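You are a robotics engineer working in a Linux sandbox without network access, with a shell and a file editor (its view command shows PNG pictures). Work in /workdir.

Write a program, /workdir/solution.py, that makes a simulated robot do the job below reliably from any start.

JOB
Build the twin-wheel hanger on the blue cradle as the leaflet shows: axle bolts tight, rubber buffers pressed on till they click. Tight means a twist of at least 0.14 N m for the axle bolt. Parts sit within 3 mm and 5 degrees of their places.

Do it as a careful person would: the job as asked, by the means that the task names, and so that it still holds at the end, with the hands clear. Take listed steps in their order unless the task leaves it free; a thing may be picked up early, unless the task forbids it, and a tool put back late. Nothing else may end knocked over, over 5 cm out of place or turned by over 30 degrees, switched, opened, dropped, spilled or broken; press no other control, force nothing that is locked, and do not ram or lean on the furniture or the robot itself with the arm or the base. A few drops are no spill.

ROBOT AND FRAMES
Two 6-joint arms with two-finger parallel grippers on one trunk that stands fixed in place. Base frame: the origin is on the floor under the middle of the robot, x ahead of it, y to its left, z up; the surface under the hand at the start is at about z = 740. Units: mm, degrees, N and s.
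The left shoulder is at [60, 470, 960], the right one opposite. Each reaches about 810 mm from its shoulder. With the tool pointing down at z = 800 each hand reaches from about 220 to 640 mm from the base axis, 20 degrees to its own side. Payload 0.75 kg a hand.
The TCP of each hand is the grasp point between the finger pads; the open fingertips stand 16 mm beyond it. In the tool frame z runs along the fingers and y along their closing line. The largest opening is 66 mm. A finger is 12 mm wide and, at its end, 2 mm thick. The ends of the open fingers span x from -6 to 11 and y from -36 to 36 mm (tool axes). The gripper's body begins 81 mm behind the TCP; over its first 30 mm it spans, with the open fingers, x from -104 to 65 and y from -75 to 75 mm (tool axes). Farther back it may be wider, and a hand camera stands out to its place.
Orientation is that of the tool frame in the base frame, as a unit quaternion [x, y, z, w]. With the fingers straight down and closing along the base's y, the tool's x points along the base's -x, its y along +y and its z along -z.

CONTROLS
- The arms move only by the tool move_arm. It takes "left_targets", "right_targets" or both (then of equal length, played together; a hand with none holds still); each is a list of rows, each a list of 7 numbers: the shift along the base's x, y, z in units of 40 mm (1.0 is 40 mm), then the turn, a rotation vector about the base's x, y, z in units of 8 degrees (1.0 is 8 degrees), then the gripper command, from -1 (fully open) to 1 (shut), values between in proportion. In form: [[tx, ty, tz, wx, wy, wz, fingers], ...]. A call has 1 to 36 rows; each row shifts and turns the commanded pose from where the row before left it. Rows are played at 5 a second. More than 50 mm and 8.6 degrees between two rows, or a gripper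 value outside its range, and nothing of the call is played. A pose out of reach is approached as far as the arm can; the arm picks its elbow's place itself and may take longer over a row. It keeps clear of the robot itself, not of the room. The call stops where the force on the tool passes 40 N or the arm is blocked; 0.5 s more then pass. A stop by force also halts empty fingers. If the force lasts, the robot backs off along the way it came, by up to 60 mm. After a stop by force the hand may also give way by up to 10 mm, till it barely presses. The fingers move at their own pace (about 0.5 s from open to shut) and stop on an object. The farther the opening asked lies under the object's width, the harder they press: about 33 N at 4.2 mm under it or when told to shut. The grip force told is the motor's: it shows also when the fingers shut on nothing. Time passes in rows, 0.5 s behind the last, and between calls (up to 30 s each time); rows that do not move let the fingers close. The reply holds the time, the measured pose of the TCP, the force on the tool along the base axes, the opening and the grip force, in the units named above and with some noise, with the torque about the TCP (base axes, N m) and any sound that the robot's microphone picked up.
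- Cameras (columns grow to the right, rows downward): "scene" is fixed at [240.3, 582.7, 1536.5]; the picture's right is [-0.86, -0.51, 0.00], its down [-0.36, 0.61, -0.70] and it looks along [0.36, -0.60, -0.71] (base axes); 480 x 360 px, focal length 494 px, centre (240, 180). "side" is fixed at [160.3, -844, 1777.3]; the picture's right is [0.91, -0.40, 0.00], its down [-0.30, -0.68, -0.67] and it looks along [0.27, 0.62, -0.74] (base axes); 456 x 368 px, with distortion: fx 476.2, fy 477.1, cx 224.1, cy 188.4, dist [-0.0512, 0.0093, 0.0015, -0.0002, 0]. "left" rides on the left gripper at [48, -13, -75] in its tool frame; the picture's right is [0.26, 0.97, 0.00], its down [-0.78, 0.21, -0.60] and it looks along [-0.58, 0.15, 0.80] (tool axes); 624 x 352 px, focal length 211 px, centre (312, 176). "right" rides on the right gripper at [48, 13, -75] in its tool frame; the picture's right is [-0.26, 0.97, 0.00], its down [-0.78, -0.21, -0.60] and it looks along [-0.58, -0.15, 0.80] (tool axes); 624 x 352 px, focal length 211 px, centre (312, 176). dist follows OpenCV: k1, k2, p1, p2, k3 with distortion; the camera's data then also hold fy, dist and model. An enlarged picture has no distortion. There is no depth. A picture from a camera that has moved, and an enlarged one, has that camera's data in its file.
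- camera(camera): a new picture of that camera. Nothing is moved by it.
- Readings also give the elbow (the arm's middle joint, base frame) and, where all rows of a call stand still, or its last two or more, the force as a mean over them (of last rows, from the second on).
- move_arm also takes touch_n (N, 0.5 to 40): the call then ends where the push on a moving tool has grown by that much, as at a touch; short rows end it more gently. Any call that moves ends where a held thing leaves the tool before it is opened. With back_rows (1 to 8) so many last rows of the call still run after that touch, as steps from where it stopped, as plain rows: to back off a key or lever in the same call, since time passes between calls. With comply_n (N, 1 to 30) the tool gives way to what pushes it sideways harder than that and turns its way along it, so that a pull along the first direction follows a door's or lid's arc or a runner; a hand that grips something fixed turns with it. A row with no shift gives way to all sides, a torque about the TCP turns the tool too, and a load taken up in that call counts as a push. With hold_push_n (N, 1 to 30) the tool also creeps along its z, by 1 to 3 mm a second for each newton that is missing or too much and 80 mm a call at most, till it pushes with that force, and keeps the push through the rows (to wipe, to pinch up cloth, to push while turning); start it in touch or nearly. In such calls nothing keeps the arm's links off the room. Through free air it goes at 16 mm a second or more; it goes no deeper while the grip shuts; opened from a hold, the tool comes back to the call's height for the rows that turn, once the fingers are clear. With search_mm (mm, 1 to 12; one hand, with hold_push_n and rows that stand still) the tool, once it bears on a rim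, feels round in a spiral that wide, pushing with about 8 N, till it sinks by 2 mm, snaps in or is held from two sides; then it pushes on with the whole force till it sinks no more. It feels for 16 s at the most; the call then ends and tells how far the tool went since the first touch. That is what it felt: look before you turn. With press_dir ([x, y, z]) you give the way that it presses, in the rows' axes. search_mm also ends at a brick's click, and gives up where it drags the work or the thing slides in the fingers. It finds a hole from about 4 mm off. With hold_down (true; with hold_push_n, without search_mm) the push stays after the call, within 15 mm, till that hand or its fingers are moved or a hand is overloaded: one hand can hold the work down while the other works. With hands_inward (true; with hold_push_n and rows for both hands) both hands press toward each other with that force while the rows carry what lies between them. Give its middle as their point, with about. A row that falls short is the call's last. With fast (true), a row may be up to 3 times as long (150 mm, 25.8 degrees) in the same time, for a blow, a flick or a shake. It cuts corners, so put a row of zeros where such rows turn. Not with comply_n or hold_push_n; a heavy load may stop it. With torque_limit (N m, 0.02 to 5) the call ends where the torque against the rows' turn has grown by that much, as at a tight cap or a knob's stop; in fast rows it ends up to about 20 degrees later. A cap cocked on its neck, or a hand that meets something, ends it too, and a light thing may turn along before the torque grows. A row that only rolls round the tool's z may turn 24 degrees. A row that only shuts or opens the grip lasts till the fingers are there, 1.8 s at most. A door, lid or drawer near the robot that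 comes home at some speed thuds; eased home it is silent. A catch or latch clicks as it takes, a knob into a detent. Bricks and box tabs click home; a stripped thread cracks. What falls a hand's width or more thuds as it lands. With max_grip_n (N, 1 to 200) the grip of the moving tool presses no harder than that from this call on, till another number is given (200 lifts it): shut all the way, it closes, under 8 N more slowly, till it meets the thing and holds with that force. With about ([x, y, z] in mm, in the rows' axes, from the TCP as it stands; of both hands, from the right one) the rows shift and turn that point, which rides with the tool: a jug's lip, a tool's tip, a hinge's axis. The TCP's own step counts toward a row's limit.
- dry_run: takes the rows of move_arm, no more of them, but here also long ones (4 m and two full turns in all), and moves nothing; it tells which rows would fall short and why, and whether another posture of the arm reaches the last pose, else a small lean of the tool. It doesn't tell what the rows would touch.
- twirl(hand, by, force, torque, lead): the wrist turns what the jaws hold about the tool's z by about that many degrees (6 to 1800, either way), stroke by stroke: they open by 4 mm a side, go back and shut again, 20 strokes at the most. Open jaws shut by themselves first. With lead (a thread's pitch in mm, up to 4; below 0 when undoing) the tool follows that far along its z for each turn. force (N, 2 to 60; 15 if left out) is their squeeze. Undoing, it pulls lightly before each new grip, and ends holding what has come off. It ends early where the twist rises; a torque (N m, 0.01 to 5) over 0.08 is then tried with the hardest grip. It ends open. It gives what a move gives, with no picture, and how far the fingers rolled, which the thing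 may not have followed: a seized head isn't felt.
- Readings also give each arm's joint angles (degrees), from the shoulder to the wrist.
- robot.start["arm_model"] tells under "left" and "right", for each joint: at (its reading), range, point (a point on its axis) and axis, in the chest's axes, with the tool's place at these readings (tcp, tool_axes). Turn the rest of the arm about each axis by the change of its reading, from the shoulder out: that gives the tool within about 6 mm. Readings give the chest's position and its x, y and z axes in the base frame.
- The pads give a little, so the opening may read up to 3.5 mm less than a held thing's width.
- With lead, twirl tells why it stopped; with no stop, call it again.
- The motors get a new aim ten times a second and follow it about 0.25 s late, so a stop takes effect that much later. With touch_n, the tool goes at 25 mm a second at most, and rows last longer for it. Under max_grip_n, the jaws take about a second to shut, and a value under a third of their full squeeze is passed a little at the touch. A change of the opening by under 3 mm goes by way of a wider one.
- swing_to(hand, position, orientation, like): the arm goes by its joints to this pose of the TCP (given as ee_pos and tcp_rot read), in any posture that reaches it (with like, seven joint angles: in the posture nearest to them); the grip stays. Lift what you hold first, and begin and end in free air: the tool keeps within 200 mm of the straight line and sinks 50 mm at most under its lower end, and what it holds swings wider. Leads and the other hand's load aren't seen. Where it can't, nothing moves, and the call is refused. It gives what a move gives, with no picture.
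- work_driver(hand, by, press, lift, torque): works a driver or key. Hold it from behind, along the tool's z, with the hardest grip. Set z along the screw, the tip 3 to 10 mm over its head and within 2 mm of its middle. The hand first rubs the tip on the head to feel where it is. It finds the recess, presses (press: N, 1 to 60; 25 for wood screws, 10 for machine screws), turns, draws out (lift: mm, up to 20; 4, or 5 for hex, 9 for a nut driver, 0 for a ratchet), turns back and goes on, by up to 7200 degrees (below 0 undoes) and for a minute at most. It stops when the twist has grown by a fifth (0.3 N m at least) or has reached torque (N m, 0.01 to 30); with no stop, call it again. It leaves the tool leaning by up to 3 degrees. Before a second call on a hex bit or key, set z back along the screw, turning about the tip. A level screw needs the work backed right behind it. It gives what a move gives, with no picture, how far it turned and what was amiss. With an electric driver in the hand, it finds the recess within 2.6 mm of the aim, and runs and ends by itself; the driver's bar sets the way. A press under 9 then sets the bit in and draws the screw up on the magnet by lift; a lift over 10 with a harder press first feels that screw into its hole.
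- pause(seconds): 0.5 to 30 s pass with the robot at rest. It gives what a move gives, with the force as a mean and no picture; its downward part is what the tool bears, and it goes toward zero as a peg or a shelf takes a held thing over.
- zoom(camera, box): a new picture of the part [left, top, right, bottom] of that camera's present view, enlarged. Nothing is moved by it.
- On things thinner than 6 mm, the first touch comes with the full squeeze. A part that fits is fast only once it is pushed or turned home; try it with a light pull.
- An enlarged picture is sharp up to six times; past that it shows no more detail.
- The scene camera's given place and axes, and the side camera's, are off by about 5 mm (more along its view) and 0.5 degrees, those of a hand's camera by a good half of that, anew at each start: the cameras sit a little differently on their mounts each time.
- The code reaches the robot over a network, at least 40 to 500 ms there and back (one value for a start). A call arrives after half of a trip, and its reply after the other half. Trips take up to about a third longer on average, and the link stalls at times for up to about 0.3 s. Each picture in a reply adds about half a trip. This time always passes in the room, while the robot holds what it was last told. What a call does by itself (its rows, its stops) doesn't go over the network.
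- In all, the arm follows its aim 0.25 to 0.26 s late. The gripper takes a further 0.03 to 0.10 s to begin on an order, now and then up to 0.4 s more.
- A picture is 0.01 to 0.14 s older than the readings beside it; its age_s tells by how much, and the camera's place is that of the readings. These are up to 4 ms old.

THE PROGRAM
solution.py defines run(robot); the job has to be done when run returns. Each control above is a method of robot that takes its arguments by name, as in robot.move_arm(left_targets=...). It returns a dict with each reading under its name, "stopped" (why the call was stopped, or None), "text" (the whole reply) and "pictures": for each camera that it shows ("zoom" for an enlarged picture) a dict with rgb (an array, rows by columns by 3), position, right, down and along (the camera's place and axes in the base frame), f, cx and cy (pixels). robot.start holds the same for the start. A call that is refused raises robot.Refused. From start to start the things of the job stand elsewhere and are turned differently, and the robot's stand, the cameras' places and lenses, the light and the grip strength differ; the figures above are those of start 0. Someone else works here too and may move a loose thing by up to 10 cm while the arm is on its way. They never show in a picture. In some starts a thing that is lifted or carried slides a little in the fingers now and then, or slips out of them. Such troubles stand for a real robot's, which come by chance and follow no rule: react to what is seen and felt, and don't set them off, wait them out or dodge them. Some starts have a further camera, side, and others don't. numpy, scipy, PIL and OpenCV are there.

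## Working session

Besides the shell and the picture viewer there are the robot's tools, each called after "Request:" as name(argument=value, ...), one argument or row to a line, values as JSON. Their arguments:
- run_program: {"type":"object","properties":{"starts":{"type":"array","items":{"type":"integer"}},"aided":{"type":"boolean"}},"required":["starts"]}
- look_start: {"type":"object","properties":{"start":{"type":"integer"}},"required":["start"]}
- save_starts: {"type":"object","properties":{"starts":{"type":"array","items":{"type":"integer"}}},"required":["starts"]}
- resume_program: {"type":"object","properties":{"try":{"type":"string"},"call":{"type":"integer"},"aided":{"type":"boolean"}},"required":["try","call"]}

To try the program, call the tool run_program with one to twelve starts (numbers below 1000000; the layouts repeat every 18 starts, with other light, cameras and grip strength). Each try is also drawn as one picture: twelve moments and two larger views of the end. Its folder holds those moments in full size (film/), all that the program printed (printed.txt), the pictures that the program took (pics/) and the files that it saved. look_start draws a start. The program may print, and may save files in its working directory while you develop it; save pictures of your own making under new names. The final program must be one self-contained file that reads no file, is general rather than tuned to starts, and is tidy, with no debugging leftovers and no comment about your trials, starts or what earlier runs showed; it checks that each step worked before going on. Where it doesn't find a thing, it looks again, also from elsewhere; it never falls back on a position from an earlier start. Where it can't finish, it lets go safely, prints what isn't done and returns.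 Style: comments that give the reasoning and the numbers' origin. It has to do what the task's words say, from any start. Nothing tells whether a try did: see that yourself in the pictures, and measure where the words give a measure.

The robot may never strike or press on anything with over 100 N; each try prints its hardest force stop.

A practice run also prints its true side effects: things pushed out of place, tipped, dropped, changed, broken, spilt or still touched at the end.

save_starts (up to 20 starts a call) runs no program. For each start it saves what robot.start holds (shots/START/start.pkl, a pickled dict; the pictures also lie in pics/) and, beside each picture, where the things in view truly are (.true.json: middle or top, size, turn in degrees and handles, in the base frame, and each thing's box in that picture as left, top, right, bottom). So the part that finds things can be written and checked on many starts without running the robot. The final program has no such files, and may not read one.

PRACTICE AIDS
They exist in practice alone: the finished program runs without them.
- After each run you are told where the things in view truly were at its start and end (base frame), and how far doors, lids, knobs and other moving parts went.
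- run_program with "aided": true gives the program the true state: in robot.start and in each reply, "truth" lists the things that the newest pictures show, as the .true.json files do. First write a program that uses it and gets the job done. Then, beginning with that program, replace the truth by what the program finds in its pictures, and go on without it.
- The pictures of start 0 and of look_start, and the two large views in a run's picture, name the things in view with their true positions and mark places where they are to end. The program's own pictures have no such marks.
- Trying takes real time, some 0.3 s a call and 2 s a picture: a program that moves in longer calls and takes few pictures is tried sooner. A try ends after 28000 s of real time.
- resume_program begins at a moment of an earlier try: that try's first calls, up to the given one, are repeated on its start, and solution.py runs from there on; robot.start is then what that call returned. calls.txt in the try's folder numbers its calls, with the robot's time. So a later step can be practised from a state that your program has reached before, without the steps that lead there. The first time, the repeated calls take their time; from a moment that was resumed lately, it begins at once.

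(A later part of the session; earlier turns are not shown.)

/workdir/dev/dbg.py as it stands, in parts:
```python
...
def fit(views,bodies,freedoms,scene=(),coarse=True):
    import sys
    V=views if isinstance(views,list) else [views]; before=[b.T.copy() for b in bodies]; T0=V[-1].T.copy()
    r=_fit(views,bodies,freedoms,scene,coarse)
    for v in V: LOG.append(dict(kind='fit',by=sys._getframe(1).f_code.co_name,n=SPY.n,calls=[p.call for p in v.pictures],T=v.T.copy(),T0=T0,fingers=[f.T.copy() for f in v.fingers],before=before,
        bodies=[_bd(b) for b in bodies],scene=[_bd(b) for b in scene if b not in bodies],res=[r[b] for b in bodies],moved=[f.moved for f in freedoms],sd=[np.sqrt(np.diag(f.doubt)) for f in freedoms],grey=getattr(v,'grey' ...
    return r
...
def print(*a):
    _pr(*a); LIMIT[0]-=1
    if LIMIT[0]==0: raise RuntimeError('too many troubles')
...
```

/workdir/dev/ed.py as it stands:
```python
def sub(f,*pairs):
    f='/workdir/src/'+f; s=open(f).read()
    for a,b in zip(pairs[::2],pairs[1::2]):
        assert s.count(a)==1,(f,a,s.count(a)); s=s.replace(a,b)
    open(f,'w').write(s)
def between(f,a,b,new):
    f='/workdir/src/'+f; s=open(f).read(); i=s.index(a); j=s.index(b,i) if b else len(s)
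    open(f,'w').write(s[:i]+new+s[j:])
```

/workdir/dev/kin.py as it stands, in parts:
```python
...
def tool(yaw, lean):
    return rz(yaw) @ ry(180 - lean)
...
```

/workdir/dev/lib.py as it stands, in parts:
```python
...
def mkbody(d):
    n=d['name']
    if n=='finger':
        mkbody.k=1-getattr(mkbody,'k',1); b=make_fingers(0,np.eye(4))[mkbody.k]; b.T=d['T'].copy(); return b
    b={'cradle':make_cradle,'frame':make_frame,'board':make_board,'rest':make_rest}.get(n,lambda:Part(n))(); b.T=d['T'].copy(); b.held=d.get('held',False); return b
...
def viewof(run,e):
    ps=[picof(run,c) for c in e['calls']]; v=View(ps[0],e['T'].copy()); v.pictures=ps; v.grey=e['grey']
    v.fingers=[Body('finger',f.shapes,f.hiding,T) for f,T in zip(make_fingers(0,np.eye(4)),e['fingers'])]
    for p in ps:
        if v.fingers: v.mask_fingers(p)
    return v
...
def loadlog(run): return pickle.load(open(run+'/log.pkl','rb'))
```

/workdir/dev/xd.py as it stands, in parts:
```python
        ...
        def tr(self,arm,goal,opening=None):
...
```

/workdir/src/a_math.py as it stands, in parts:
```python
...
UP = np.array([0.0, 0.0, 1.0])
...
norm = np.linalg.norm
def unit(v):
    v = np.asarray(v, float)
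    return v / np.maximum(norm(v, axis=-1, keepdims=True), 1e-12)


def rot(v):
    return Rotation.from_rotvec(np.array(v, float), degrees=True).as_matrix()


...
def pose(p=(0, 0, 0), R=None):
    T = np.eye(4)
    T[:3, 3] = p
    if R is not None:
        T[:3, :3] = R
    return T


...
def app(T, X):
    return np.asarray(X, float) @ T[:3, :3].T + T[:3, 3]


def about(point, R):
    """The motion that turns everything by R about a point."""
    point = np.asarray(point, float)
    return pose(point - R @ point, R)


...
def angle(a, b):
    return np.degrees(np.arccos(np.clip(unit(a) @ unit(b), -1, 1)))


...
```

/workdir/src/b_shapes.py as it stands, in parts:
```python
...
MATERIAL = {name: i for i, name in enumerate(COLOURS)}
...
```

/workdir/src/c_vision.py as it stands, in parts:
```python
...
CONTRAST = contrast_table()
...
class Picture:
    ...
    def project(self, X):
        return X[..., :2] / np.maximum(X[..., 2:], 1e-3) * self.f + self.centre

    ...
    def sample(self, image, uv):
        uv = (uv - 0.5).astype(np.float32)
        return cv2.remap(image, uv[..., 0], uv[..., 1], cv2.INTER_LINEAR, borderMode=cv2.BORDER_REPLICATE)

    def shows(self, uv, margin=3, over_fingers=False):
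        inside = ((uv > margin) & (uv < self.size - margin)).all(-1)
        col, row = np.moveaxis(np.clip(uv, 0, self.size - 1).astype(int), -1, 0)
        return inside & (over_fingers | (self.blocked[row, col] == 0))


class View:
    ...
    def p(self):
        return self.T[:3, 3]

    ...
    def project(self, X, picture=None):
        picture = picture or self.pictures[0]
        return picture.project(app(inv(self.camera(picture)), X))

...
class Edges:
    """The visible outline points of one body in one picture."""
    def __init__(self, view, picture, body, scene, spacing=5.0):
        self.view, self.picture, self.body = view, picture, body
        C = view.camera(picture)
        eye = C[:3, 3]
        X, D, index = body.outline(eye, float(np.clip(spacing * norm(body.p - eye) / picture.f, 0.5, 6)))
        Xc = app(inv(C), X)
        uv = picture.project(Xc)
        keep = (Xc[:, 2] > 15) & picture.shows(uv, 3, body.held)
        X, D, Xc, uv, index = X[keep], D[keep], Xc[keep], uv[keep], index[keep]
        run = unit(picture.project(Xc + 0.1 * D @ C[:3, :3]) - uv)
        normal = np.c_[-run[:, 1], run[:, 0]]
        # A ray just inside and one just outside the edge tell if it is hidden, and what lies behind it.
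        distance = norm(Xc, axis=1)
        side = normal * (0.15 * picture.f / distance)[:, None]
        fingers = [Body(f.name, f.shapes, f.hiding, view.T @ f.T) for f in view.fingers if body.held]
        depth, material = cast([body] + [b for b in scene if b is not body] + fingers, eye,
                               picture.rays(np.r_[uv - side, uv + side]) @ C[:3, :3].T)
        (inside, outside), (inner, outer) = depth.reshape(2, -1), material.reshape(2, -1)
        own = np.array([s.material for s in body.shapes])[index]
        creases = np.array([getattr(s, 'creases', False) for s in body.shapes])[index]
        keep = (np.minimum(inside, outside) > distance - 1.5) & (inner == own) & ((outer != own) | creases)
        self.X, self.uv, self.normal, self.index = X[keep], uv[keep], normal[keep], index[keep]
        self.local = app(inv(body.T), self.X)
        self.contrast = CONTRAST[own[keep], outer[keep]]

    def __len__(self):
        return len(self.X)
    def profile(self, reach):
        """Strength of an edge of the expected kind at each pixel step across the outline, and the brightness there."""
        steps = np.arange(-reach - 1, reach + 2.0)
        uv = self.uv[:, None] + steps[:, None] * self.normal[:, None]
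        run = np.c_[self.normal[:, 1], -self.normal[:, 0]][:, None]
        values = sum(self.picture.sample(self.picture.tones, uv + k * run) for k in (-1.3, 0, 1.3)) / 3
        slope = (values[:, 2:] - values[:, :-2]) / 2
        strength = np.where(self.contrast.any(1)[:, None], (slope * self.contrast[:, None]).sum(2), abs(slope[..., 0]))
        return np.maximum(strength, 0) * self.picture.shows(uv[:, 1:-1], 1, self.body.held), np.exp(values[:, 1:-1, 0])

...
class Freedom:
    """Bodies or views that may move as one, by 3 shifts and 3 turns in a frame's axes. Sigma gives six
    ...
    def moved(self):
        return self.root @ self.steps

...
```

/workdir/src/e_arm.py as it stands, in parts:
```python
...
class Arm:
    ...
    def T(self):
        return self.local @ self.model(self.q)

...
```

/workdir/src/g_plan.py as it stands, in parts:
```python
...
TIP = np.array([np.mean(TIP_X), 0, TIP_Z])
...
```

View /workdir/dev/m.png

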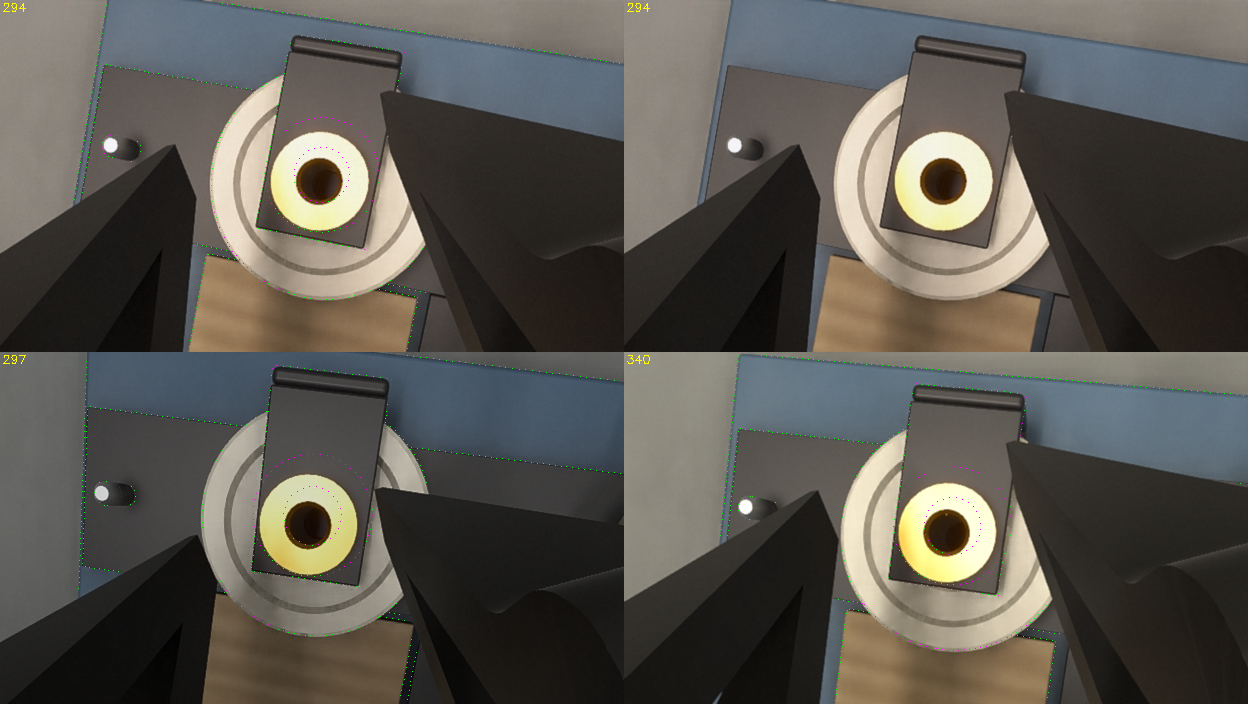

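```bash
cd /workdir && sed -n 1,60p src/c_vision.py; cat > /tmp/gl.py <<'E'
exec(open('/workdir/dev/lib.py').read())
for run in sorted(glob.glob('/workdir/runs/029_*')):
    L=loadlog(run); prev=None
    for e in L:
        if e['kind']=='fit' and e['by']=='find_standing' and e['bodies'][0]['name']=='bush' and e['calls']!=prev:
            prev=e['calls']
            if e['res'][0][0]<0.42: continue
            v=viewof(run,e); v.T=e['T0']; p=v.pictures[-1]; T=e['before'][0]
            # radial profile round the top centre, refit centre by brass mask
            c=app(T,27*UP); r=np.arange(8,14,0.05); a=np.radians(np.arange(0,360,5))
            for it in range(4):
                X=c+np.stack([np.outer(np.cos(a),r),np.outer(np.sin(a),r),0*np.outer(a,r)],-1)
                uv=v.project(X,p); I=p.sample(np.float32(p.rgb),uv); Y=I[...,:2].mean(-1)
                k=np.argmin(np.gradient(cv2.GaussianBlur(Y,(9,1),3),axis=1),axis=1); R=r[k]
                A=np.c_[np.ones(len(a)),np.cos(a),np.sin(a)]; w=np.ones(len(a))
                for _ in range(5):
                    s=np.linalg.lstsq(A*w[:,None],R*w,rcond=None)[0]; w=1/(1+((A@s-R)/.15)**2)
                c=c+[s[1],s[2],0]
            px=p.f/norm(c-v.p)
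            print(run[-3:],e['n'],'R %.2f'%s[0],'px/mm %.1f'%px,'bloom px %.1f'%((s[0]-11)*px),'inside',np.median(I[:,20],0).round(),'view tilt %.0f'%angle(v.p-c,UP),'dist %.0f'%norm(c-v.p), 'share %.2f'%e['res'][0][0])
            if e['n'] in(294,297): print(np.median(I,0)[40:100:4].round().astype(int).T)
E
python3 /tmp/gl.py
```

```text
# ----------------------------------------------------------------------------------------------
# Pictures, and fitting the outlines of known shapes to the edges in them
# ----------------------------------------------------------------------------------------------

def tones(rgb):
    """Log brightness and two log colour ratios: their steps don't change with light or colour cast."""
    r, g, b = np.moveaxis(np.log(np.asarray(rgb, np.float32) + 14), -1, 0)
    return np.stack([(r + 2 * g + b) / 4, 1.4 * (r - b), 1.4 * (r + b - 2 * g)], -1)


def contrast_table():
    """For each inner and outer material the direction of the step across their edge; 0 if unknown."""
    t = tones(list(COLOURS.values())) * [0.5, 1, 1]
    table = unit(t[None] - t[:, None])
    steel = MATERIAL['steel']
    for other, name in enumerate(COLOURS):
        if name in ('blue', 'wood', 'brass', 'red'):
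            table[steel, other, 0] = table[other, steel, 0] = 0
        elif name not in ('black', 'hole'):       # bright steel mirrors both light and dark
            table[steel, other] = table[other, steel] = 0
    return unit(table)


CONTRAST = contrast_table()
FAINT, CLEAR = 0.012, 0.05      # edge strengths (log units a pixel): above the grain, and beyond doubt


class Picture:
    def __init__(self, data):
        self.rgb = np.ascontiguousarray(data['rgb'])
        self.f, self.centre = data['f'], np.array([data['cx'], data['cy']])
        self.size = np.array(self.rgb.shape[1::-1])
        u, _, vt = np.linalg.svd(np.array([data['right'], data['down'], data['along']], float).T)
        self.read = pose(data['position'], u @ vt)      # the camera's pose as the motors tell it
        self.tones = tones(cv2.GaussianBlur(self.rgb.astype(np.float32), (0, 0), 0.7))
        self.blocked = np.zeros(self.rgb.shape[:2], np.uint8)

    def project(self, X):
        return X[..., :2] / np.maximum(X[..., 2:], 1e-3) * self.f + self.centre

    def rays(self, uv):
        n = (np.asarray(uv, float) - self.centre) / self.f
        return unit(np.concatenate([n, np.ones_like(n[..., :1])], -1))

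    def sample(self, image, uv):
        uv = (uv - 0.5).astype(np.float32)
        return cv2.remap(image, uv[..., 0], uv[..., 1], cv2.INTER_LINEAR, borderMode=cv2.BORDER_REPLICATE)

    def shows(self, uv, margin=3, over_fingers=False):
        inside = ((uv > margin) & (uv < self.size - margin)).all(-1)
        col, row = np.moveaxis(np.clip(uv, 0, self.size - 1).astype(int), -1, 0)
        return inside & (over_fingers | (self.blocked[row, col] == 0))


class View:
    """Pictures that one camera took at rest. T is the best guess of that camera's true pose."""

    def __init__(self, picture, T):
111 294 R 11.08 px/mm 4.4 bloom px 0.3 inside [244. 243. 210.] view tilt 6 dist 150 share 0.50
[[244 244 244 246 243 202 134 103 105 106 105 104 104 105 106]
 [243 243 242 243 236 190 117  83  86  89  89  88  90  92  93]
 [209 209 209 210 204 156  89  65  73  78  79  79  81  84  85]]
111 327 R 11.09 px/mm 4.5 bloom px 0.4 inside [255. 255. 235.] view tilt 8 dist 134 share 0.47
111 403 R 11.08 px/mm 4.5 bloom px 0.3 inside [226. 193.  90.] view tilt 10 dist 145 share 0.96
111 456 R 11.05 px/mm 4.4 bloom px 0.2 inside [169. 123.  40.] view tilt 12 dist 140 share 0.96
123 287 R 11.04 px/mm 4.4 bloom px 0.2 inside [188. 147.  53.] view tilt 10 dist 151 share 1.00
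123 353 R 11.12 px/mm 4.4 bloom px 0.5 inside [241. 231. 132.] view tilt 11 dist 126 share 0.89
182 296 R 11.10 px/mm 4.4 bloom px 0.4 inside [255. 236. 128.] view tilt 7 dist 137 share 0.91
182 333 R 11.08 px/mm 4.3 bloom px 0.3 inside [106.  75.  21.] view tilt 25 dist 127 share 0.92
182 380 R 11.13 px/mm 4.4 bloom px 0.6 inside [221. 219. 145.] view tilt 12 dist 152 share 0.79
182 398 R 11.09 px/mm 4.4 bloom px 0.4 inside [255. 236. 118.] view tilt 5 dist 137 share 0.89
182 418 R 11.08 px/mm 4.4 bloom px 0.4 inside [242. 197.  83.] view tilt 5 dist 133 share 0.93
185 303 R 11.09 px/mm 4.3 bloom px 0.4 inside [210. 165.  62.] view tilt 7 dist 135 share 0.98
185 485 R 11.09 px/mm 4.5 bloom px 0.4 inside [231. 207. 107.] view tilt 13 dist 143 share 0.99
190 350 R 11.06 px/mm 4.4 bloom px 0.3 inside [247. 191.  70.] view tilt 9 dist 138 share 0.98
190 395 R 11.02 px/mm 4.4 bloom px 0.1 inside [255. 229. 116.] view tilt 8 dist 135 share 0.93
191 340 R 11.09 px/mm 4.4 bloom px 0.4 inside [255. 254. 212.] view tilt 9 dist 136 share 0.65
191 355 R 11.03 px/mm 4.4 bloom px 0.1 inside [238. 198.  89.] view tilt 10 dist 132 share 1.00
191 403 R 11.10 px/mm 4.3 bloom px 0.4 inside [255. 233. 107.] view tilt 7 dist 135 share 0.94
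191 417 R 11.09 px/mm 4.4 bloom px 0.4 inside [255. 235. 105.] view tilt 8 dist 134 share 0.90
196 297 R 11.07 px/mm 4.3 bloom px 0.3 inside [215. 212. 131.] view tilt 7 dist 125 share 0.89
[[215 215 215 216 215 171  95  67  65  66  66  74  76  79  80]
 [211 211 211 212 210 161  84  57  57  59  60  68  70  74  75]
 [127 128 127 131 136 107  51  41  52  56  58  64  68  72  73]]
196 322 R 11.06 px/mm 4.4 bloom px 0.3 inside [221. 223. 159.] view tilt 9 dist 131 share 0.80
196 338 R 11.07 px/mm 4.4 bloom px 0.3 inside [218. 220. 153.] view tilt 7 dist 132 share 0.91
196 359 R 11.07 px/mm 4.4 bloom px 0.3 inside [220. 222. 159.] view tilt 9 dist 132 share 0.85
196 401 R 11.06 px/mm 4.4 bloom px 0.2 inside [255. 215.  89.] view tilt 8 dist 137 share 0.96
196 445 R 11.05 px/mm 4.3 bloom px 0.2 inside [189. 148.  54.] view tilt 9 dist 131 share 0.97
```

```bash
cd /workdir && cp -r src /tmp/src_bak_0700 && cat > /tmp/gl2.py <<'E'
exec(open('/workdir/dev/lib.py').read())
K=[0,'max']
_init=Edges.__init__
def prof(self, reach):
    steps = np.arange(-reach - 1, reach + 2.0)
    uv = self.uv[:, None] + steps[:, None] * self.normal[:, None]
    run = np.c_[self.normal[:, 1], -self.normal[:, 0]][:, None]
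    values = sum(self.picture.sample(self.picture.tones, uv + k * run) for k in (-1.3, 0, 1.3)) / 3
    slope = (values[:, 2:] - values[:, :-2]) / 2
    strength = np.maximum(np.where(self.contrast.any(1)[:, None], (slope * self.contrast[:, None]).sum(2), abs(slope[..., 0])),0)
    if self.body.name=='bush':
        l=abs(slope[...,0])*K[0] if K[1]!='bright' else np.maximum(-slope[...,0],0)*K[0]
        strength=np.maximum(strength,l) if K[1]!='sum' else strength+l
    return strength * self.picture.shows(uv[:, 1:-1], 1, self.body.held), np.exp(values[:, 1:-1, 0])
Edges.profile=prof
VAR=[(0,'max'),(1,'max'),(1,'sum'),(1,'bright')]
rows=[]
for run in sorted(glob.glob('/workdir/runs/029_*')):
    L=loadlog(run); prev=None
    for e in L:
        if e['kind']=='fit' and e['by'] in('find_standing','locate') and e['bodies'][0]['name']=='bush' and e['calls']!=prev:
            prev=e['calls']; out=[]
            v=viewof(run,e); S=[mkbody(d) for d in e['scene']]
            for K[0],K[1] in VAR:
                b=mkbody(e['bodies'][0]); b.T=e['before'][0].copy(); v.T=e['T0'].copy()
                F=Freedom(b,[2.5,2.5,3,.5,.5,0],pose(b.middle)); sh,n=fit(v,[b],[F,Freedom(v,[.3,.3,.3,.1,.1,.1])],S)[b]
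                out+=[sh,F.moved[2]]
            print(run[-3:],e['n'],e['by'][:6],' | '.join('%.2f %5.1f'%(out[i],out[i+1]) for i in range(0,len(out),2)))
E
python3 /tmp/gl2.py
```

```text
111 256 locate 0.89   4.6 | 1.00   1.7 | 1.00   1.9 | 1.00   1.7
111 294 find_s 0.76   6.3 | 1.00   0.3 | 1.00   0.5 | 1.00   0.3
111 300 locate 0.73  -1.8 | 1.00  -7.1 | 1.00  -7.1 | 1.00  -7.1
111 327 find_s 0.49   2.5 | 1.00   0.4 | 1.00   0.5 | 1.00   0.4
111 330 locate 0.68  -2.0 | 1.00  -7.2 | 1.00  -7.2 | 1.00  -7.2
111 348 locate 0.95  -4.4 | 1.00  -6.3 | 1.00  -5.9 | 1.00  -6.3
111 394 locate 0.95  -2.4 | 1.00  -3.9 | 0.99  -3.7 | 1.00  -3.9
111 403 find_s 0.96   2.1 | 0.99   0.8 | 0.99   0.6 | 0.99   0.8
111 408 locate 0.99   0.9 | 1.00   0.9 | 0.94   1.4 | 1.00   0.9
111 456 find_s 0.96  -0.3 | 0.92  -0.9 | 0.97  -0.3 | 0.93  -0.8
123 226 locate 0.91   3.8 | 0.99   1.9 | 1.00   2.0 | 0.99   1.8
123 251 locate 0.91  -0.4 | 0.90  -0.4 | 0.90  -0.1 | 0.90  -0.4
123 287 find_s 1.00  -0.8 | 1.00  -1.2 | 1.00  -0.2 | 1.00  -1.5
123 292 locate 0.86   1.3 | 0.96   1.0 | 0.97   1.4 | 0.96   1.0
123 353 find_s 0.93   2.6 | 1.00   0.6 | 1.00   1.0 | 1.00   0.6
181 193 locate 0.89   0.9 | 1.00   0.9 | 0.95   1.2 | 1.00   0.8
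181 226 find_s 0.25  -1.7 | 0.40   2.1 | 0.54   1.9 | 0.43   2.6
181 229 find_s 0.33  -1.2 | 0.43   4.7 | 0.52   5.0 | 0.31  -0.2
181 247 locate 0.34  -4.9 | 0.36  -3.6 | 0.42  -3.4 | 0.33  -3.7
181 250 locate 0.33   0.1 | 0.35  -0.8 | 0.40  -0.7 | 0.32  -1.2
181 267 locate 0.33  -4.9 | 0.35  -3.4 | 0.42  -3.5 | 0.35  -3.8
181 270 locate 0.32   0.1 | 0.36  -0.7 | 0.42  -0.6 | 0.33  -1.0
181 287 locate 0.28  -2.5 | 0.35  -3.5 | 0.43  -3.6 | 0.35  -3.8
181 290 locate 0.35  -0.2 | 0.36  -1.0 | 0.43  -1.0 | 0.35  -0.9
181 307 locate 0.32  -2.2 | 0.35  -0.0 | 0.43  -4.3 | 0.31  -1.2
181 310 locate 0.31  -0.5 | 0.36  -1.3 | 0.41  -0.8 | 0.33  -1.9
181 327 locate 0.35  -5.4 | 0.35  -3.6 | 0.42  -2.6 | 0.32  -3.8
181 330 locate 0.31  -3.3 | 0.30  -3.0 | 0.42  -3.4 | 0.31  -3.3
181 348 locate 0.33  -4.5 | 0.36  -3.2 | 0.41  -2.5 | 0.34  -3.9
181 351 locate 0.33   0.3 | 0.36  -0.8 | 0.41  -0.9 | 0.35  -1.2
182 245 locate 0.67   4.7 | 1.00   3.4 | 0.96   3.4 | 1.00   3.4
182 248 locate 0.78   3.8 | 0.98   3.3 | 1.00   3.2 | 0.98   3.3
182 253 locate 0.77   4.0 | 1.00   2.6 | 1.00   2.7 | 1.00   2.6
182 296 find_s 0.94   3.8 | 0.99   0.8 | 1.00   1.0 | 0.99   0.8
182 300 locate 0.96  -3.4 | 0.98  -3.4 | 0.94  -2.9 | 0.98  -3.4
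182 317 locate 0.96  -1.8 | 0.96  -1.8 | 0.93  -1.4 | 0.96  -1.8
182 333 find_s 0.92  -0.7 | 0.91  -0.5 | 0.90   0.0 | 0.89  -0.5
182 338 locate 0.76   3.8 | 0.98   3.6 | 0.96   3.7 | 0.98   3.6
182 380 find_s 0.79   4.5 | 0.96   0.3 | 0.96   1.0 | 0.96   0.3
182 386 locate 0.88  -0.6 | 1.00  -3.1 | 1.00  -2.7 | 1.00  -3.1
182 398 find_s 0.92   3.2 | 1.00   0.6 | 1.00   0.9 | 1.00   0.6
182 401 locate 0.92  -1.8 | 1.00  -4.1 | 1.00  -3.8 | 1.00  -4.1
182 418 find_s 0.93   2.9 | 1.00   0.5 | 1.00   0.7 | 1.00   0.6
184 321 locate 0.86   3.2 | 1.00   0.8 | 1.00   1.0 | 1.00   0.5
184 367 find_s 0.00  -4.2 | 0.45   0.3 | 0.00  -5.0 | 0.33   5.6
184 370 find_s 0.00  -3.9 | 0.23  -0.7 | 0.36   0.0 | 0.32   0.3
184 399 locate 0.24   0.5 | 0.23   0.6 | 0.34   0.9 | 0.22  -1.3
184 402 locate 0.24   0.8 | 0.28   2.7 | 0.37  -1.4 | 0.26   1.0
184 435 locate 0.23   1.3 | 0.26   1.4 | 0.42   0.7 | 0.21   1.4
184 438 locate 0.22   2.4 | 0.22   2.4 | 0.39   2.2 | 0.24   2.6
184 471 locate 0.21   2.1 | 0.23   1.9 | 0.33   0.2 | 0.24  -0.3
184 474 locate 0.22   1.9 | 0.24   1.9 | 0.36   1.4 | 0.24   1.7
184 507 locate 0.25   0.7 | 0.27   1.0 | 0.40   0.5 | 0.27   1.0
184 510 locate 0.22   1.1 | 0.22   1.1 | 0.37   1.7 | 0.25   2.4
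184 543 locate 0.18   1.3 | 0.21   1.6 | 0.38   0.9 | 0.26   0.6
184 546 locate 0.21   1.9 | 0.25   1.3 | 0.33   1.4 | 0.21   2.0
185 231 locate 0.99   1.7 | 0.99   1.5 | 0.93   1.8 | 0.99   1.5
185 259 locate 1.00   0.2 | 1.00   0.0 | 1.00   0.4 | 1.00  -0.0
185 303 find_s 0.98   2.1 | 0.99  -0.0 | 1.00   0.6 | 1.00  -0.0
185 308 locate 0.93   3.3 | 1.00   1.5 | 1.00   1.9 | 1.00   1.5
185 374 locate 0.81   3.1 | 0.80   3.1 | 0.85   3.2 | 0.80   3.1
185 377 locate 0.84   1.5 | 0.84   1.5 | 0.89   1.7 | 0.84   1.5
185 409 find_s 0.85  13.4 | 0.85  13.4 | 0.91  13.5 | 0.85  13.4
185 412 find_s 0.78  14.2 | 0.77  14.2 | 0.89  15.8 | 0.79  14.2
185 425 locate 0.89  -7.0 | 0.86  -6.4 | 0.80  -5.6 | 0.85  -6.4
185 485 find_s 0.99   1.9 | 0.91   0.5 | 0.94   0.4 | 0.95   0.5
190 274 locate 0.85   2.8 | 1.00   0.0 | 1.00   0.6 | 1.00  -0.0
190 304 locate 1.00   3.7 | 1.00   3.3 | 1.00   3.2 | 1.00   3.3
190 350 find_s 0.97   0.6 | 1.00  -0.8 | 0.99   0.4 | 1.00  -0.2
190 355 locate 0.94   0.5 | 1.00  -0.7 | 1.00  -0.5 | 1.00  -0.9
190 395 find_s 0.89   3.3 | 1.00  -0.2 | 1.00  -0.0 | 1.00  -0.2
191 264 locate 0.81   2.2 | 1.00   1.1 | 1.00   1.3 | 1.00   1.0
191 267 locate 0.83   3.2 | 1.00   1.4 | 1.00   1.6 | 1.00   1.4
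191 340 find_s 0.73   2.7 | 1.00   0.4 | 1.00   0.7 | 1.00   0.4
191 346 locate 0.98  -3.3 | 1.00  -5.6 | 1.00  -5.4 | 1.00  -5.6
191 355 find_s 1.00   2.2 | 1.00   0.2 | 1.00   0.2 | 1.00   0.2
191 360 locate 0.99   0.3 | 1.00   0.4 | 1.00   1.0 | 1.00   0.3
191 403 find_s 0.95   3.7 | 0.99   0.5 | 1.00   1.0 | 0.99   0.4
191 407 locate 0.93  -0.9 | 1.00  -2.9 | 1.00  -2.6 | 1.00  -2.9
191 417 find_s 0.84   3.3 | 0.98  -0.0 | 1.00   0.8 | 0.99   0.0
196 221 locate 0.92   4.8 | 1.00   3.0 | 1.00   3.4 | 1.00   3.1
196 297 find_s 0.89   3.8 | 1.00   0.2 | 1.00   0.6 | 1.00   0.2
196 301 locate 0.88  -1.7 | 1.00  -4.7 | 1.00  -4.5 | 1.00  -4.7
196 322 find_s 0.87   2.9 | 1.00   0.1 | 1.00   0.5 | 1.00   0.1
196 325 locate 0.91  -1.6 | 1.00  -4.1 | 1.00  -3.9 | 1.00  -4.1
196 338 find_s 0.92   4.2 | 1.00   0.2 | 1.00   0.6 | 1.00   0.2
196 346 locate 0.84  -0.5 | 1.00  -3.4 | 1.00  -3.2 | 1.00  -3.4
196 359 find_s 0.90   3.0 | 1.00   0.2 | 1.00   0.5 | 1.00   0.2
196 364 locate 0.84  -1.1 | 1.00  -3.9 | 1.00  -3.7 | 1.00  -3.9
196 369 locate 0.90  -1.0 | 1.00  -3.5 | 1.00  -3.3 | 1.00  -3.5
196 387 locate 0.99  -1.8 | 1.00  -3.6 | 1.00  -3.5 | 1.00  -3.5
196 401 find_s 0.95   1.9 | 1.00  -0.0 | 0.99   0.3 | 1.00  -0.0
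196 406 locate 1.00   2.6 | 1.00   2.6 | 0.96   2.8 | 1.00   2.6
196 445 find_s 0.97   1.1 | 1.00  -0.7 | 1.00   0.1 | 1.00  -0.9
```

```bash
cd /workdir && python3 - <<'E'
exec(open('dev/ed.py').read())
sub('c_vision.py',"""        self.contrast = CONTRAST[own[keep], outer[keep]]
""","""        self.contrast = CONTRAST[own[keep], outer[keep]]
        self.by_brightness = ~self.contrast.any(1) | (own[keep] == MATERIAL['brass'])       # glare washes brass out
""","""        strength = np.where(self.contrast.any(1)[:, None], (slope * self.contrast[:, None]).sum(2), abs(slope[..., 0]))
        return np.maximum(strength, 0) * self.picture""","""        strength = np.maximum((slope * self.contrast[:, None]).sum(2), abs(slope[..., 0]) * self.by_brightness[:, None])
        return strength * self.picture""")
E
cat > dev/mh.py <<'E'
exec(open('/workdir/dev/lib.py').read())
name=sys.argv[2]
for run in sorted(glob.glob('/workdir/runs/'+sys.argv[1])):
    L=loadlog(run); prev=None; tr=None
    F=[e for e in L if e['kind']=='truth' or e['kind']=='fit' and e['by']=='measure_hold' and e['bodies'][0]['name']==name]
    for i,e in enumerate(F):
        if e['kind']=='truth': tr=e; continue
        if e['n']==prev or i+1>=len(F) or F[i+1]['kind']!='fit' or F[i+1]['calls']==e['calls'] or F[i+1]['n']!=e['n']: continue
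        prev=e['n']; h=F[i+1]; V=[viewof(run,e),viewof(run,h)]; S=[mkbody(d) for d in e['scene']]
        f=[V[1].T@T for T in h['fingers']]; tool=pose((f[0][:3,3]+f[1][:3,3])/2,f[0][:3,:3]); pads=tool@pose(TIP-[0,0,4])
        part=mkbody(e['bodies'][0]); T0=e['before'][0]; W=V[0].T.copy(); out=[]
        across=unit(np.cross(pads[:3,1],T0[:3,2]))
        for slid,turn in [(1,0*UP),(3.5,0*UP)]+[(2,a*pads[:3,1]) for a in (15,-15)]+[(2,a*across) for a in (12,-12)]:
            part.T=about(pads[:3,3],rot(turn))@T0; V[0].T=W.copy()
            s=1.5 if slid==1 else 3
            fr=Freedom(part,[1.5*slid,0.6,1.5*slid,s,3*slid,s],pads)
            sh,n=fit(V,[part],[fr,Freedom(V[0],[.3,.3,.3,.1,.1,.1])],S)[part]
            out.append((sh,angle(part.T[:3,2],UP),part.p.copy()))
        k=int(np.argmax([o[0] for o in out]))
        key={'bolt':'bolt','bush':'bush','buffer':'buffer'}[name]
        t=max((t for t in tr['truth'] if key in t['name']),key=lambda t:t['centre'][2])
        print(run[-3:],e['n'],'true',t['tilt'],'w %.1f'%norm(f[0][:3,3]-f[1][:3,3]),' | '.join('%.2f %4.1f%s'%(o[0],o[1],'*' if j==k else ' ') for j,o in enumerate(out)),'tip diff',(out[k][2]-out[0][2]).round(1))
E
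python3 dev/mh.py '029_*' bolt; python3 dev/mh.py '029_*' bush
```

```text
111 579 true 2 w 20.7 0.73  1.2* | 0.72  1.2  | 0.72  1.2  | 0.73  1.3  | 0.72  2.5  | 0.71  1.3  tip diff [0. 0. 0.]
111 739 true 1 w 20.7 0.77  0.7  | 0.77  0.7  | 0.78  1.2* | 0.76  0.9  | 0.70  4.9  | 0.75  2.1  tip diff [ 0.7 -0.5 -0.2]
123 468 true 4 w 18.3 0.59  3.5  | 0.63  4.7  | 0.65  4.9* | 0.59  3.5  | 0.59 17.0  | 0.61  4.9  tip diff [ 0.7 -0.6  0.1]
123 593 true 1 w 20.8 0.74  0.3* | 0.73  0.3  | 0.72  0.4  | 0.73  0.5  | 0.62  4.8  | 0.70  4.0  tip diff [0. 0. 0.]
182 569 true 2 w 20.6 0.75  1.0  | 0.74  1.0  | 0.73  1.4  | 0.76  1.4* | 0.75  1.2  | 0.73  1.6  tip diff [-0.3 -0.3 -0.1]
182 720 true 13 w 22.1 0.51  4.9  | 0.73 10.9  | 0.74 11.0* | 0.71 10.6  | 0.70 12.2  | 0.49  7.2  tip diff [ 3.3 -4.1  1.7]
185 634 true 2 w 20.8 0.75  1.2  | 0.76  1.2  | 0.75  1.1  | 0.75  1.3  | 0.77  1.2* | 0.73  1.6  tip diff [-0.5 -0.3  0. ]
185 783 true 2 w 20.8 0.79  0.7* | 0.78  0.8  | 0.77  0.2  | 0.79  1.5  | 0.72  1.8  | 0.77  3.0  tip diff [0. 0. 0.]
190 612 true 1 w 20.6 0.76  0.5  | 0.77  0.5* | 0.76  0.4  | 0.76  0.5  | 0.50 12.9  | 0.76  0.5  tip diff [ 0. -0. -0.]
190 664 true 1 w 17.8 0.58  1.2  | 0.57  1.1  | 0.59  1.5  | 0.61  4.0* | 0.58 10.4  | 0.58 10.0  tip diff [-2.7  1.5  0. ]
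191 656 true 1 w 20.6 0.79  1.1  | 0.78  0.7  | 0.79  0.7  | 0.80  1.3* | 0.78  1.4  | 0.71  4.7  tip diff [-0.2  0.  -0. ]
191 796 true 0 w 20.6 0.81  0.6  | 0.83  0.6  | 0.84  0.4* | 0.81  0.9  | 0.81  1.0  | 0.82  1.0  tip diff [-0.5  0.5  0. ]
196 763 true 0 w 20.6 0.75  1.4  | 0.75  1.7  | 0.75  1.9  | 0.76  1.5  | 0.78  2.3* | 0.75  1.0  tip diff [ 0.3 -0.5 -0.1]
111 271 true 3 w 19.6 0.91  0.9  | 0.94  1.6  | 0.94  3.9* | 0.94  1.5  | 0.91  4.7  | 0.90  3.6  tip diff [1.9 0.1 0.1]
111 428 true 2 w 19.9 0.89  1.6  | 0.89  1.8* | 0.89  1.8  | 0.89  1.7  | 0.89  2.3  | 0.87  1.3  tip diff [ 0.1 -0.1  0.1]
123 271 true 1 w 19.8 0.86  1.5  | 0.85  1.6  | 0.85  1.7  | 0.87  1.5* | 0.84  1.7  | 0.85  1.7  tip diff [-0.  0.  0.]
123 311 true 0 w 19.8 0.91  0.3  | 0.91  0.4  | 0.92  0.8* | 0.91  0.6  | 0.90  3.1  | 0.90  2.1  tip diff [ 0.3 -0.2 -0. ]
181 210 true 0 w 21.2 0.93  0.5  | 0.93  0.7  | 0.93  0.5  | 0.92  0.8  | 0.94  1.4* | 0.93  0.9  tip diff [ 0.5 -0.2  0.1]
182 270 true 2 w 21.1 0.86  2.3  | 0.86  2.5  | 0.86  2.7  | 0.89  2.2* | 0.85  2.5  | 0.86  2.7  tip diff [-0.  -0.1 -0. ]
182 358 true 0 w 19.7 0.88  0.9* | 0.88  1.0  | 0.88  1.1  | 0.88  0.9  | 0.86  2.0  | 0.88  0.4  tip diff [0. 0. 0.]
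184 337 true 1 w 20.0 0.91  1.4  | 0.91  1.6* | 0.91  1.7  | 0.89  1.8  | 0.90  2.4  | 0.88  1.1  tip diff [ 0.1 -0.1  0. ]
185 275 true 1 w 19.8 0.92  0.6  | 0.94  0.8* | 0.93  0.9  | 0.94  0.8  | 0.90  1.1  | 0.93  2.1  tip diff [0.  0.1 0. ]
185 394 true 1 w 20.8 0.94  1.7  | 0.94  1.9  | 0.94  1.5* | 0.93  2.0  | 0.93  2.5  | 0.94  1.5  tip diff [ 0.2  0.  -0. ]
185 443 true 8 w 20.8 0.88  6.0  | 0.88  7.5  | 0.88  7.5  | 0.88  7.4  | 0.60  8.4  | 0.90  8.2* tip diff [1.2 0.3 0.4]
185 448 true 2 w 20.8 0.87  1.4  | 0.87  1.7* | 0.87  1.8  | 0.87  1.6  | 0.78  2.5  | 0.87  2.4  tip diff [0.1 0.  0. ]
190 324 true 1 w 21.0 0.90  1.0  | 0.90  1.0  | 0.74  9.5  | 0.89  1.1  | 0.91  1.9* | 0.88  0.9  tip diff [-0.2 -0.5  0. ]
190 371 true 1 w 20.6 0.97  0.7  | 0.97  0.9* | 0.94  1.8  | 0.96  0.8  | 0.84  5.0  | 0.97  2.6  tip diff [-0.   0.1 -0. ]
191 282 true 3 w 19.9 0.95  2.7* | 0.93  3.0  | 0.88  4.2  | 0.93  3.1  | 0.90  5.8  | 0.90  5.0  tip diff [0. 0. 0.]
191 314 true 2 w 19.9 0.95  1.5  | 0.95  1.5  | 0.95  4.0  | 0.95  1.6  | 0.89  4.7  | 0.95  2.0* tip diff [-0.2  0.5 -0. ]
191 376 true 0 w 21.0 0.98  0.2  | 0.98  0.2  | 0.98  0.3  | 0.98  0.2  | 0.97  0.8  | 0.98  0.5* tip diff [-0.   0.3 -0.1]
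196 239 true 2 w 20.6 0.96  1.7  | 0.96  1.9  | 0.96  3.7  | 0.97  2.0  | 0.98  3.6* | 0.95  1.8  tip diff [ 0.7 -1.   0.2]
196 269 true 4 w 19.8 0.98  1.2  | 0.98  1.6* | 0.98  1.8  | 0.98  1.8  | 0.95  1.3  | 0.96  3.3  tip diff [-0.1  0.2 -0. ]
196 421 true 2 w 21.0 0.92  1.7* | 0.91  1.8  | 0.92  1.9  | 0.91  1.7  | 0.91  2.0  | 0.91  1.6  tip diff [0. 0. 0.]
```

```bash
cd /workdir && cat > /tmp/ws.py <<'E'
exec(open('/workdir/dev/lib.py').read())
import collections
D=collections.defaultdict(list)
for run in sorted(glob.glob('/workdir/runs/02[69]_*')):
    L=loadlog(run); prev=None
    for e in L:
        if e['kind']=='fit' and e['by']=='bring' and e['n']!=prev:
            prev=e['n']; print(run[-3:],e['n'],'%.2f/%d'%e['res'][0],e['moved'][0][:3],end=' | ')
        if e['kind']=='fit' and e['by']=='locate': D[e['bodies'][0]['name'],angle(e['bodies'][0]['T'][:3,2],UP)>45].append(round(e['res'][0][0]*100))
print()
for k,v in D.items(): print(k,sorted(v))
E
python3 /tmp/ws.py; sed -n 1,200p src/b_shapes.py | grep -n -A32 "^class Body"; grep -n -A14 "^def cast" src/b_shapes.py; grep -n -B1 -A6 "^COLOURS" src/b_shapes.py
```

```text
132 560 0.62/144 [ 0.02  0.47 -0.44] | 132 693 0.71/157 [-0.56 -0.97  0.05] | 152 514 0.81/121 [-0.09 -0.17 -0.41] | 152 697 0.75/127 [ 0.82 -0.77 -0.68] | 159 544 0.77/146 [-0.01 -0.2  -0.31] | 159 665 0.72/163 [ 1.42 -0.95 -0.07] | 111 579 0.75/147 [-0.17 -0.17 -0.48] | 111 739 0.70/132 [ 0.96 -0.14  0.16] | 123 468 0.52/145 [ 0.21 -0.48 -0.15] | 123 593 0.72/160 [ 0.2   0.25 -0.08] | 182 569 0.69/149 [-0.02  0.14 -0.46] | 182 720 0.66/147 [ 0.79 -0.93  0.21] | 185 634 0.55/134 [ 0.16 -0.17 -0.05] | 185 783 0.72/149 [-0.95 -0.57  0.05] | 190 612 0.69/191 [-0.2   0.21  0.37] | 190 664 0.56/97 [0.22 0.11 0.04] | 191 656 0.70/138 [ 0.31  0.07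 -0.43] | 191 796 0.74/150 [-1.44 -0.15 -0.66] | 196 763 0.75/162 [0.12 0.22 0.05] | 
('frame', np.False_) [28, 36, 47, 63, 78, 79, 80, 80, 80, 82, 82, 82, 83, 83, 83, 83, 83, 84, 84, 84, 84, 84, 84, 84, 84, 85, 85, 85, 85, 85, 85, 85, 85, 85, 85, 85, 86, 86, 86, 86, 86, 86, 86, 86, 86, 87, 87, 87, 87, 87, 87, 87, 87, 88, 88, 88, 88, 88, 88, 88, 88, 88, 88, 89, 89, 89, 89, 89, 89, 89, 89, 89, 89, 89, 89, 89, 89, 89, 90, 90, 90, 90, 90, 90, 90, 90, 90, 90, 90, 90, 91, 91, 91, 91, 91, 91, 91, 91, 91, 91, 92, 92, 92, 92, 92, 92, 92, 93, 93, 93, 93, 93, 94, 94, 94, 94, 94, 94, 94, 94, 95, 95, 96, 96, 96, 97, 98, 100]
('wheel', np.False_) [16, 16, 20, 20, 78, 79, 79, 80, 80, 81, 81, 82, 83, 88, 89, 89, 90, 90, 91, 93, 95, 95, 96, 96, 97, 97, 98, 98, 98, 98, 98, 98, 98, 99, 99, 99, 99, 99, 99, 99, 99, 99, 99, 99, 99, 99, 99, 99, 99, 99, 99, 99, 99, 100, 100, 100, 100, 100, 100, 100, 100, 100, 100, 100, 100, 100, 100, 100, 100, 100, 100, 100, 100, 100, 100, 100, 100, 100, 100, 100, 100, 100, 100, 100, 100]
('bush', np.False_) [50, 50, 50, 55, 60, 67, 67, 70, 73, 73, 75, 82, 83, 83, 83, 83, 84, 84, 84, 85, 86, 86, 86, 86, 87, 87, 87, 87, 88, 88, 88, 89, 90, 90, 90, 91, 91, 91, 91, 92, 92, 93, 93, 94, 94, 94, 94, 97, 97, 97, 98, 98, 98, 99, 99, 99, 99, 100, 100, 100]
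('washer', np.False_) [8, 9, 10, 11, 24, 40, 48, 86, 88, 93, 94, 94, 95, 95, 95, 96, 96, 97, 97, 99, 99, 99, 99, 99, 100, 100, 100, 100, 100, 100, 100, 100, 100, 100, 100, 100, 100, 100, 100, 100, 100, 100, 100, 100, 100, 100, 100, 100, 100, 100, 100, 100, 100, 100, 100, 100, 100, 100, 100, 100, 100, 100, 100, 100, 100]
('bolt', np.True_) [25, 28, 37, 38, 51, 54, 54, 58, 59, 59, 59, 60, 60, 61, 61, 62, 63, 64, 64, 65, 65, 65, 66, 66, 67, 68, 68, 69, 70, 71, 72, 74, 75, 75]
('buffer', np.False_) [0, 0, 0, 0, 94, 96, 99, 100, 100, 100, 100, 100, 100, 100, 100, 100, 100, 100, 100, 100, 100, 100, 100, 100, 100, 100, 100, 100, 100, 100, 100, 100, 100, 100, 100, 100, 100, 100, 100, 100, 100, 100]
('bush', np.True_) [22, 22, 22, 23, 23, 23, 23, 24, 24, 25, 25, 25, 26, 26, 27, 27, 28, 29, 29, 30, 30, 30, 30, 32, 32, 33, 33, 33, 33, 33, 34, 35, 42, 43, 44, 44, 45, 45, 46, 47, 48, 48, 48, 51, 85, 86]
118:class Body:
119-    """A rigid thing: shapes to be measured, further ones that only hide things, and a pose."""
120-
121-    def __init__(self, name, shapes, hiding=(), T=None):
122-        self.name, self.shapes, self.hiding, self.T = name, list(shapes), list(hiding), T
123-        self.held, self.centre = False, np.zeros(3)
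124-
125-    @property
126-    def p(self):
127-        return self.T[:3, 3]
128-
129-    @property
130-    def middle(self):
131-        return app(self.T, self.centre)
132-
133-    def outline(self, eye, step):
134-        local = app(inv(self.T), eye)
135-        found = [(X, D, np.full(len(X), i)) for i, s in enumerate(self.shapes) for X, D in s.outline(local, step)]
136-        X, D, index = (np.concatenate(part) for part in zip(*found, (np.zeros((0, 3)), np.zeros((0, 3)), np.zeros(0, int))))
137-        return app(self.T, X), D @ self.T[:3, :3].T, index
138-
139-    def gap(self, X):
140-        """How far the nearest of these points is outside the body (a lower bound; below 0 inside)."""
141-        local = app(inv(self.T), X)
142-        return min(shape.gap(local).min() for shape in self.shapes + self.hiding)
143-
144-
145-def cast(bodies, eye, rays):
146-    """Distance and material of what each unit ray meets first (the bench if nothing else)."""
147-    depth, material = np.full(len(rays), np.inf), np.full(len(rays), MATERIAL['bench'])
148-    for body in bodies:
149-        local, local_rays = app(inv(body.T), eye), rays @ body.T[:3, :3]
150-        for shape in body.shapes + body.hiding:
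145:def cast(bodies, eye, rays):
146-    """Distance and material of what each unit ray meets first (the bench if nothing else)."""
147-    depth, material = np.full(len(rays), np.inf), np.full(len(rays), MATERIAL['bench'])
148-    for body in bodies:
149-        local, local_rays = app(inv(body.T), eye), rays @ body.T[:3, :3]
150-        for shape in body.shapes + body.hiding:
151-            t = shape.hit(local, local_rays)
152-            material[t < depth] = shape.material
153-            depth = np.minimum(depth, t)
154-    return depth, material
7-# Typical colours. Only the direction of the contrast between two of them is used.
8:COLOURS = dict(bench=(150, 152, 150), blue=(95, 135, 175), wood=(225, 190, 140), dark=(55, 55, 58),
9-               brass=(150, 108, 20), red=(175, 45, 40), white=(245, 238, 220), zinc=(205, 205, 208),
10-               steel=(150, 150, 150), black=(18, 18, 17), hole=(30, 27, 22))
11-MATERIAL = {name: i for i, name in enumerate(COLOURS)}
12-
13-
14-def along(a, b, step):
```

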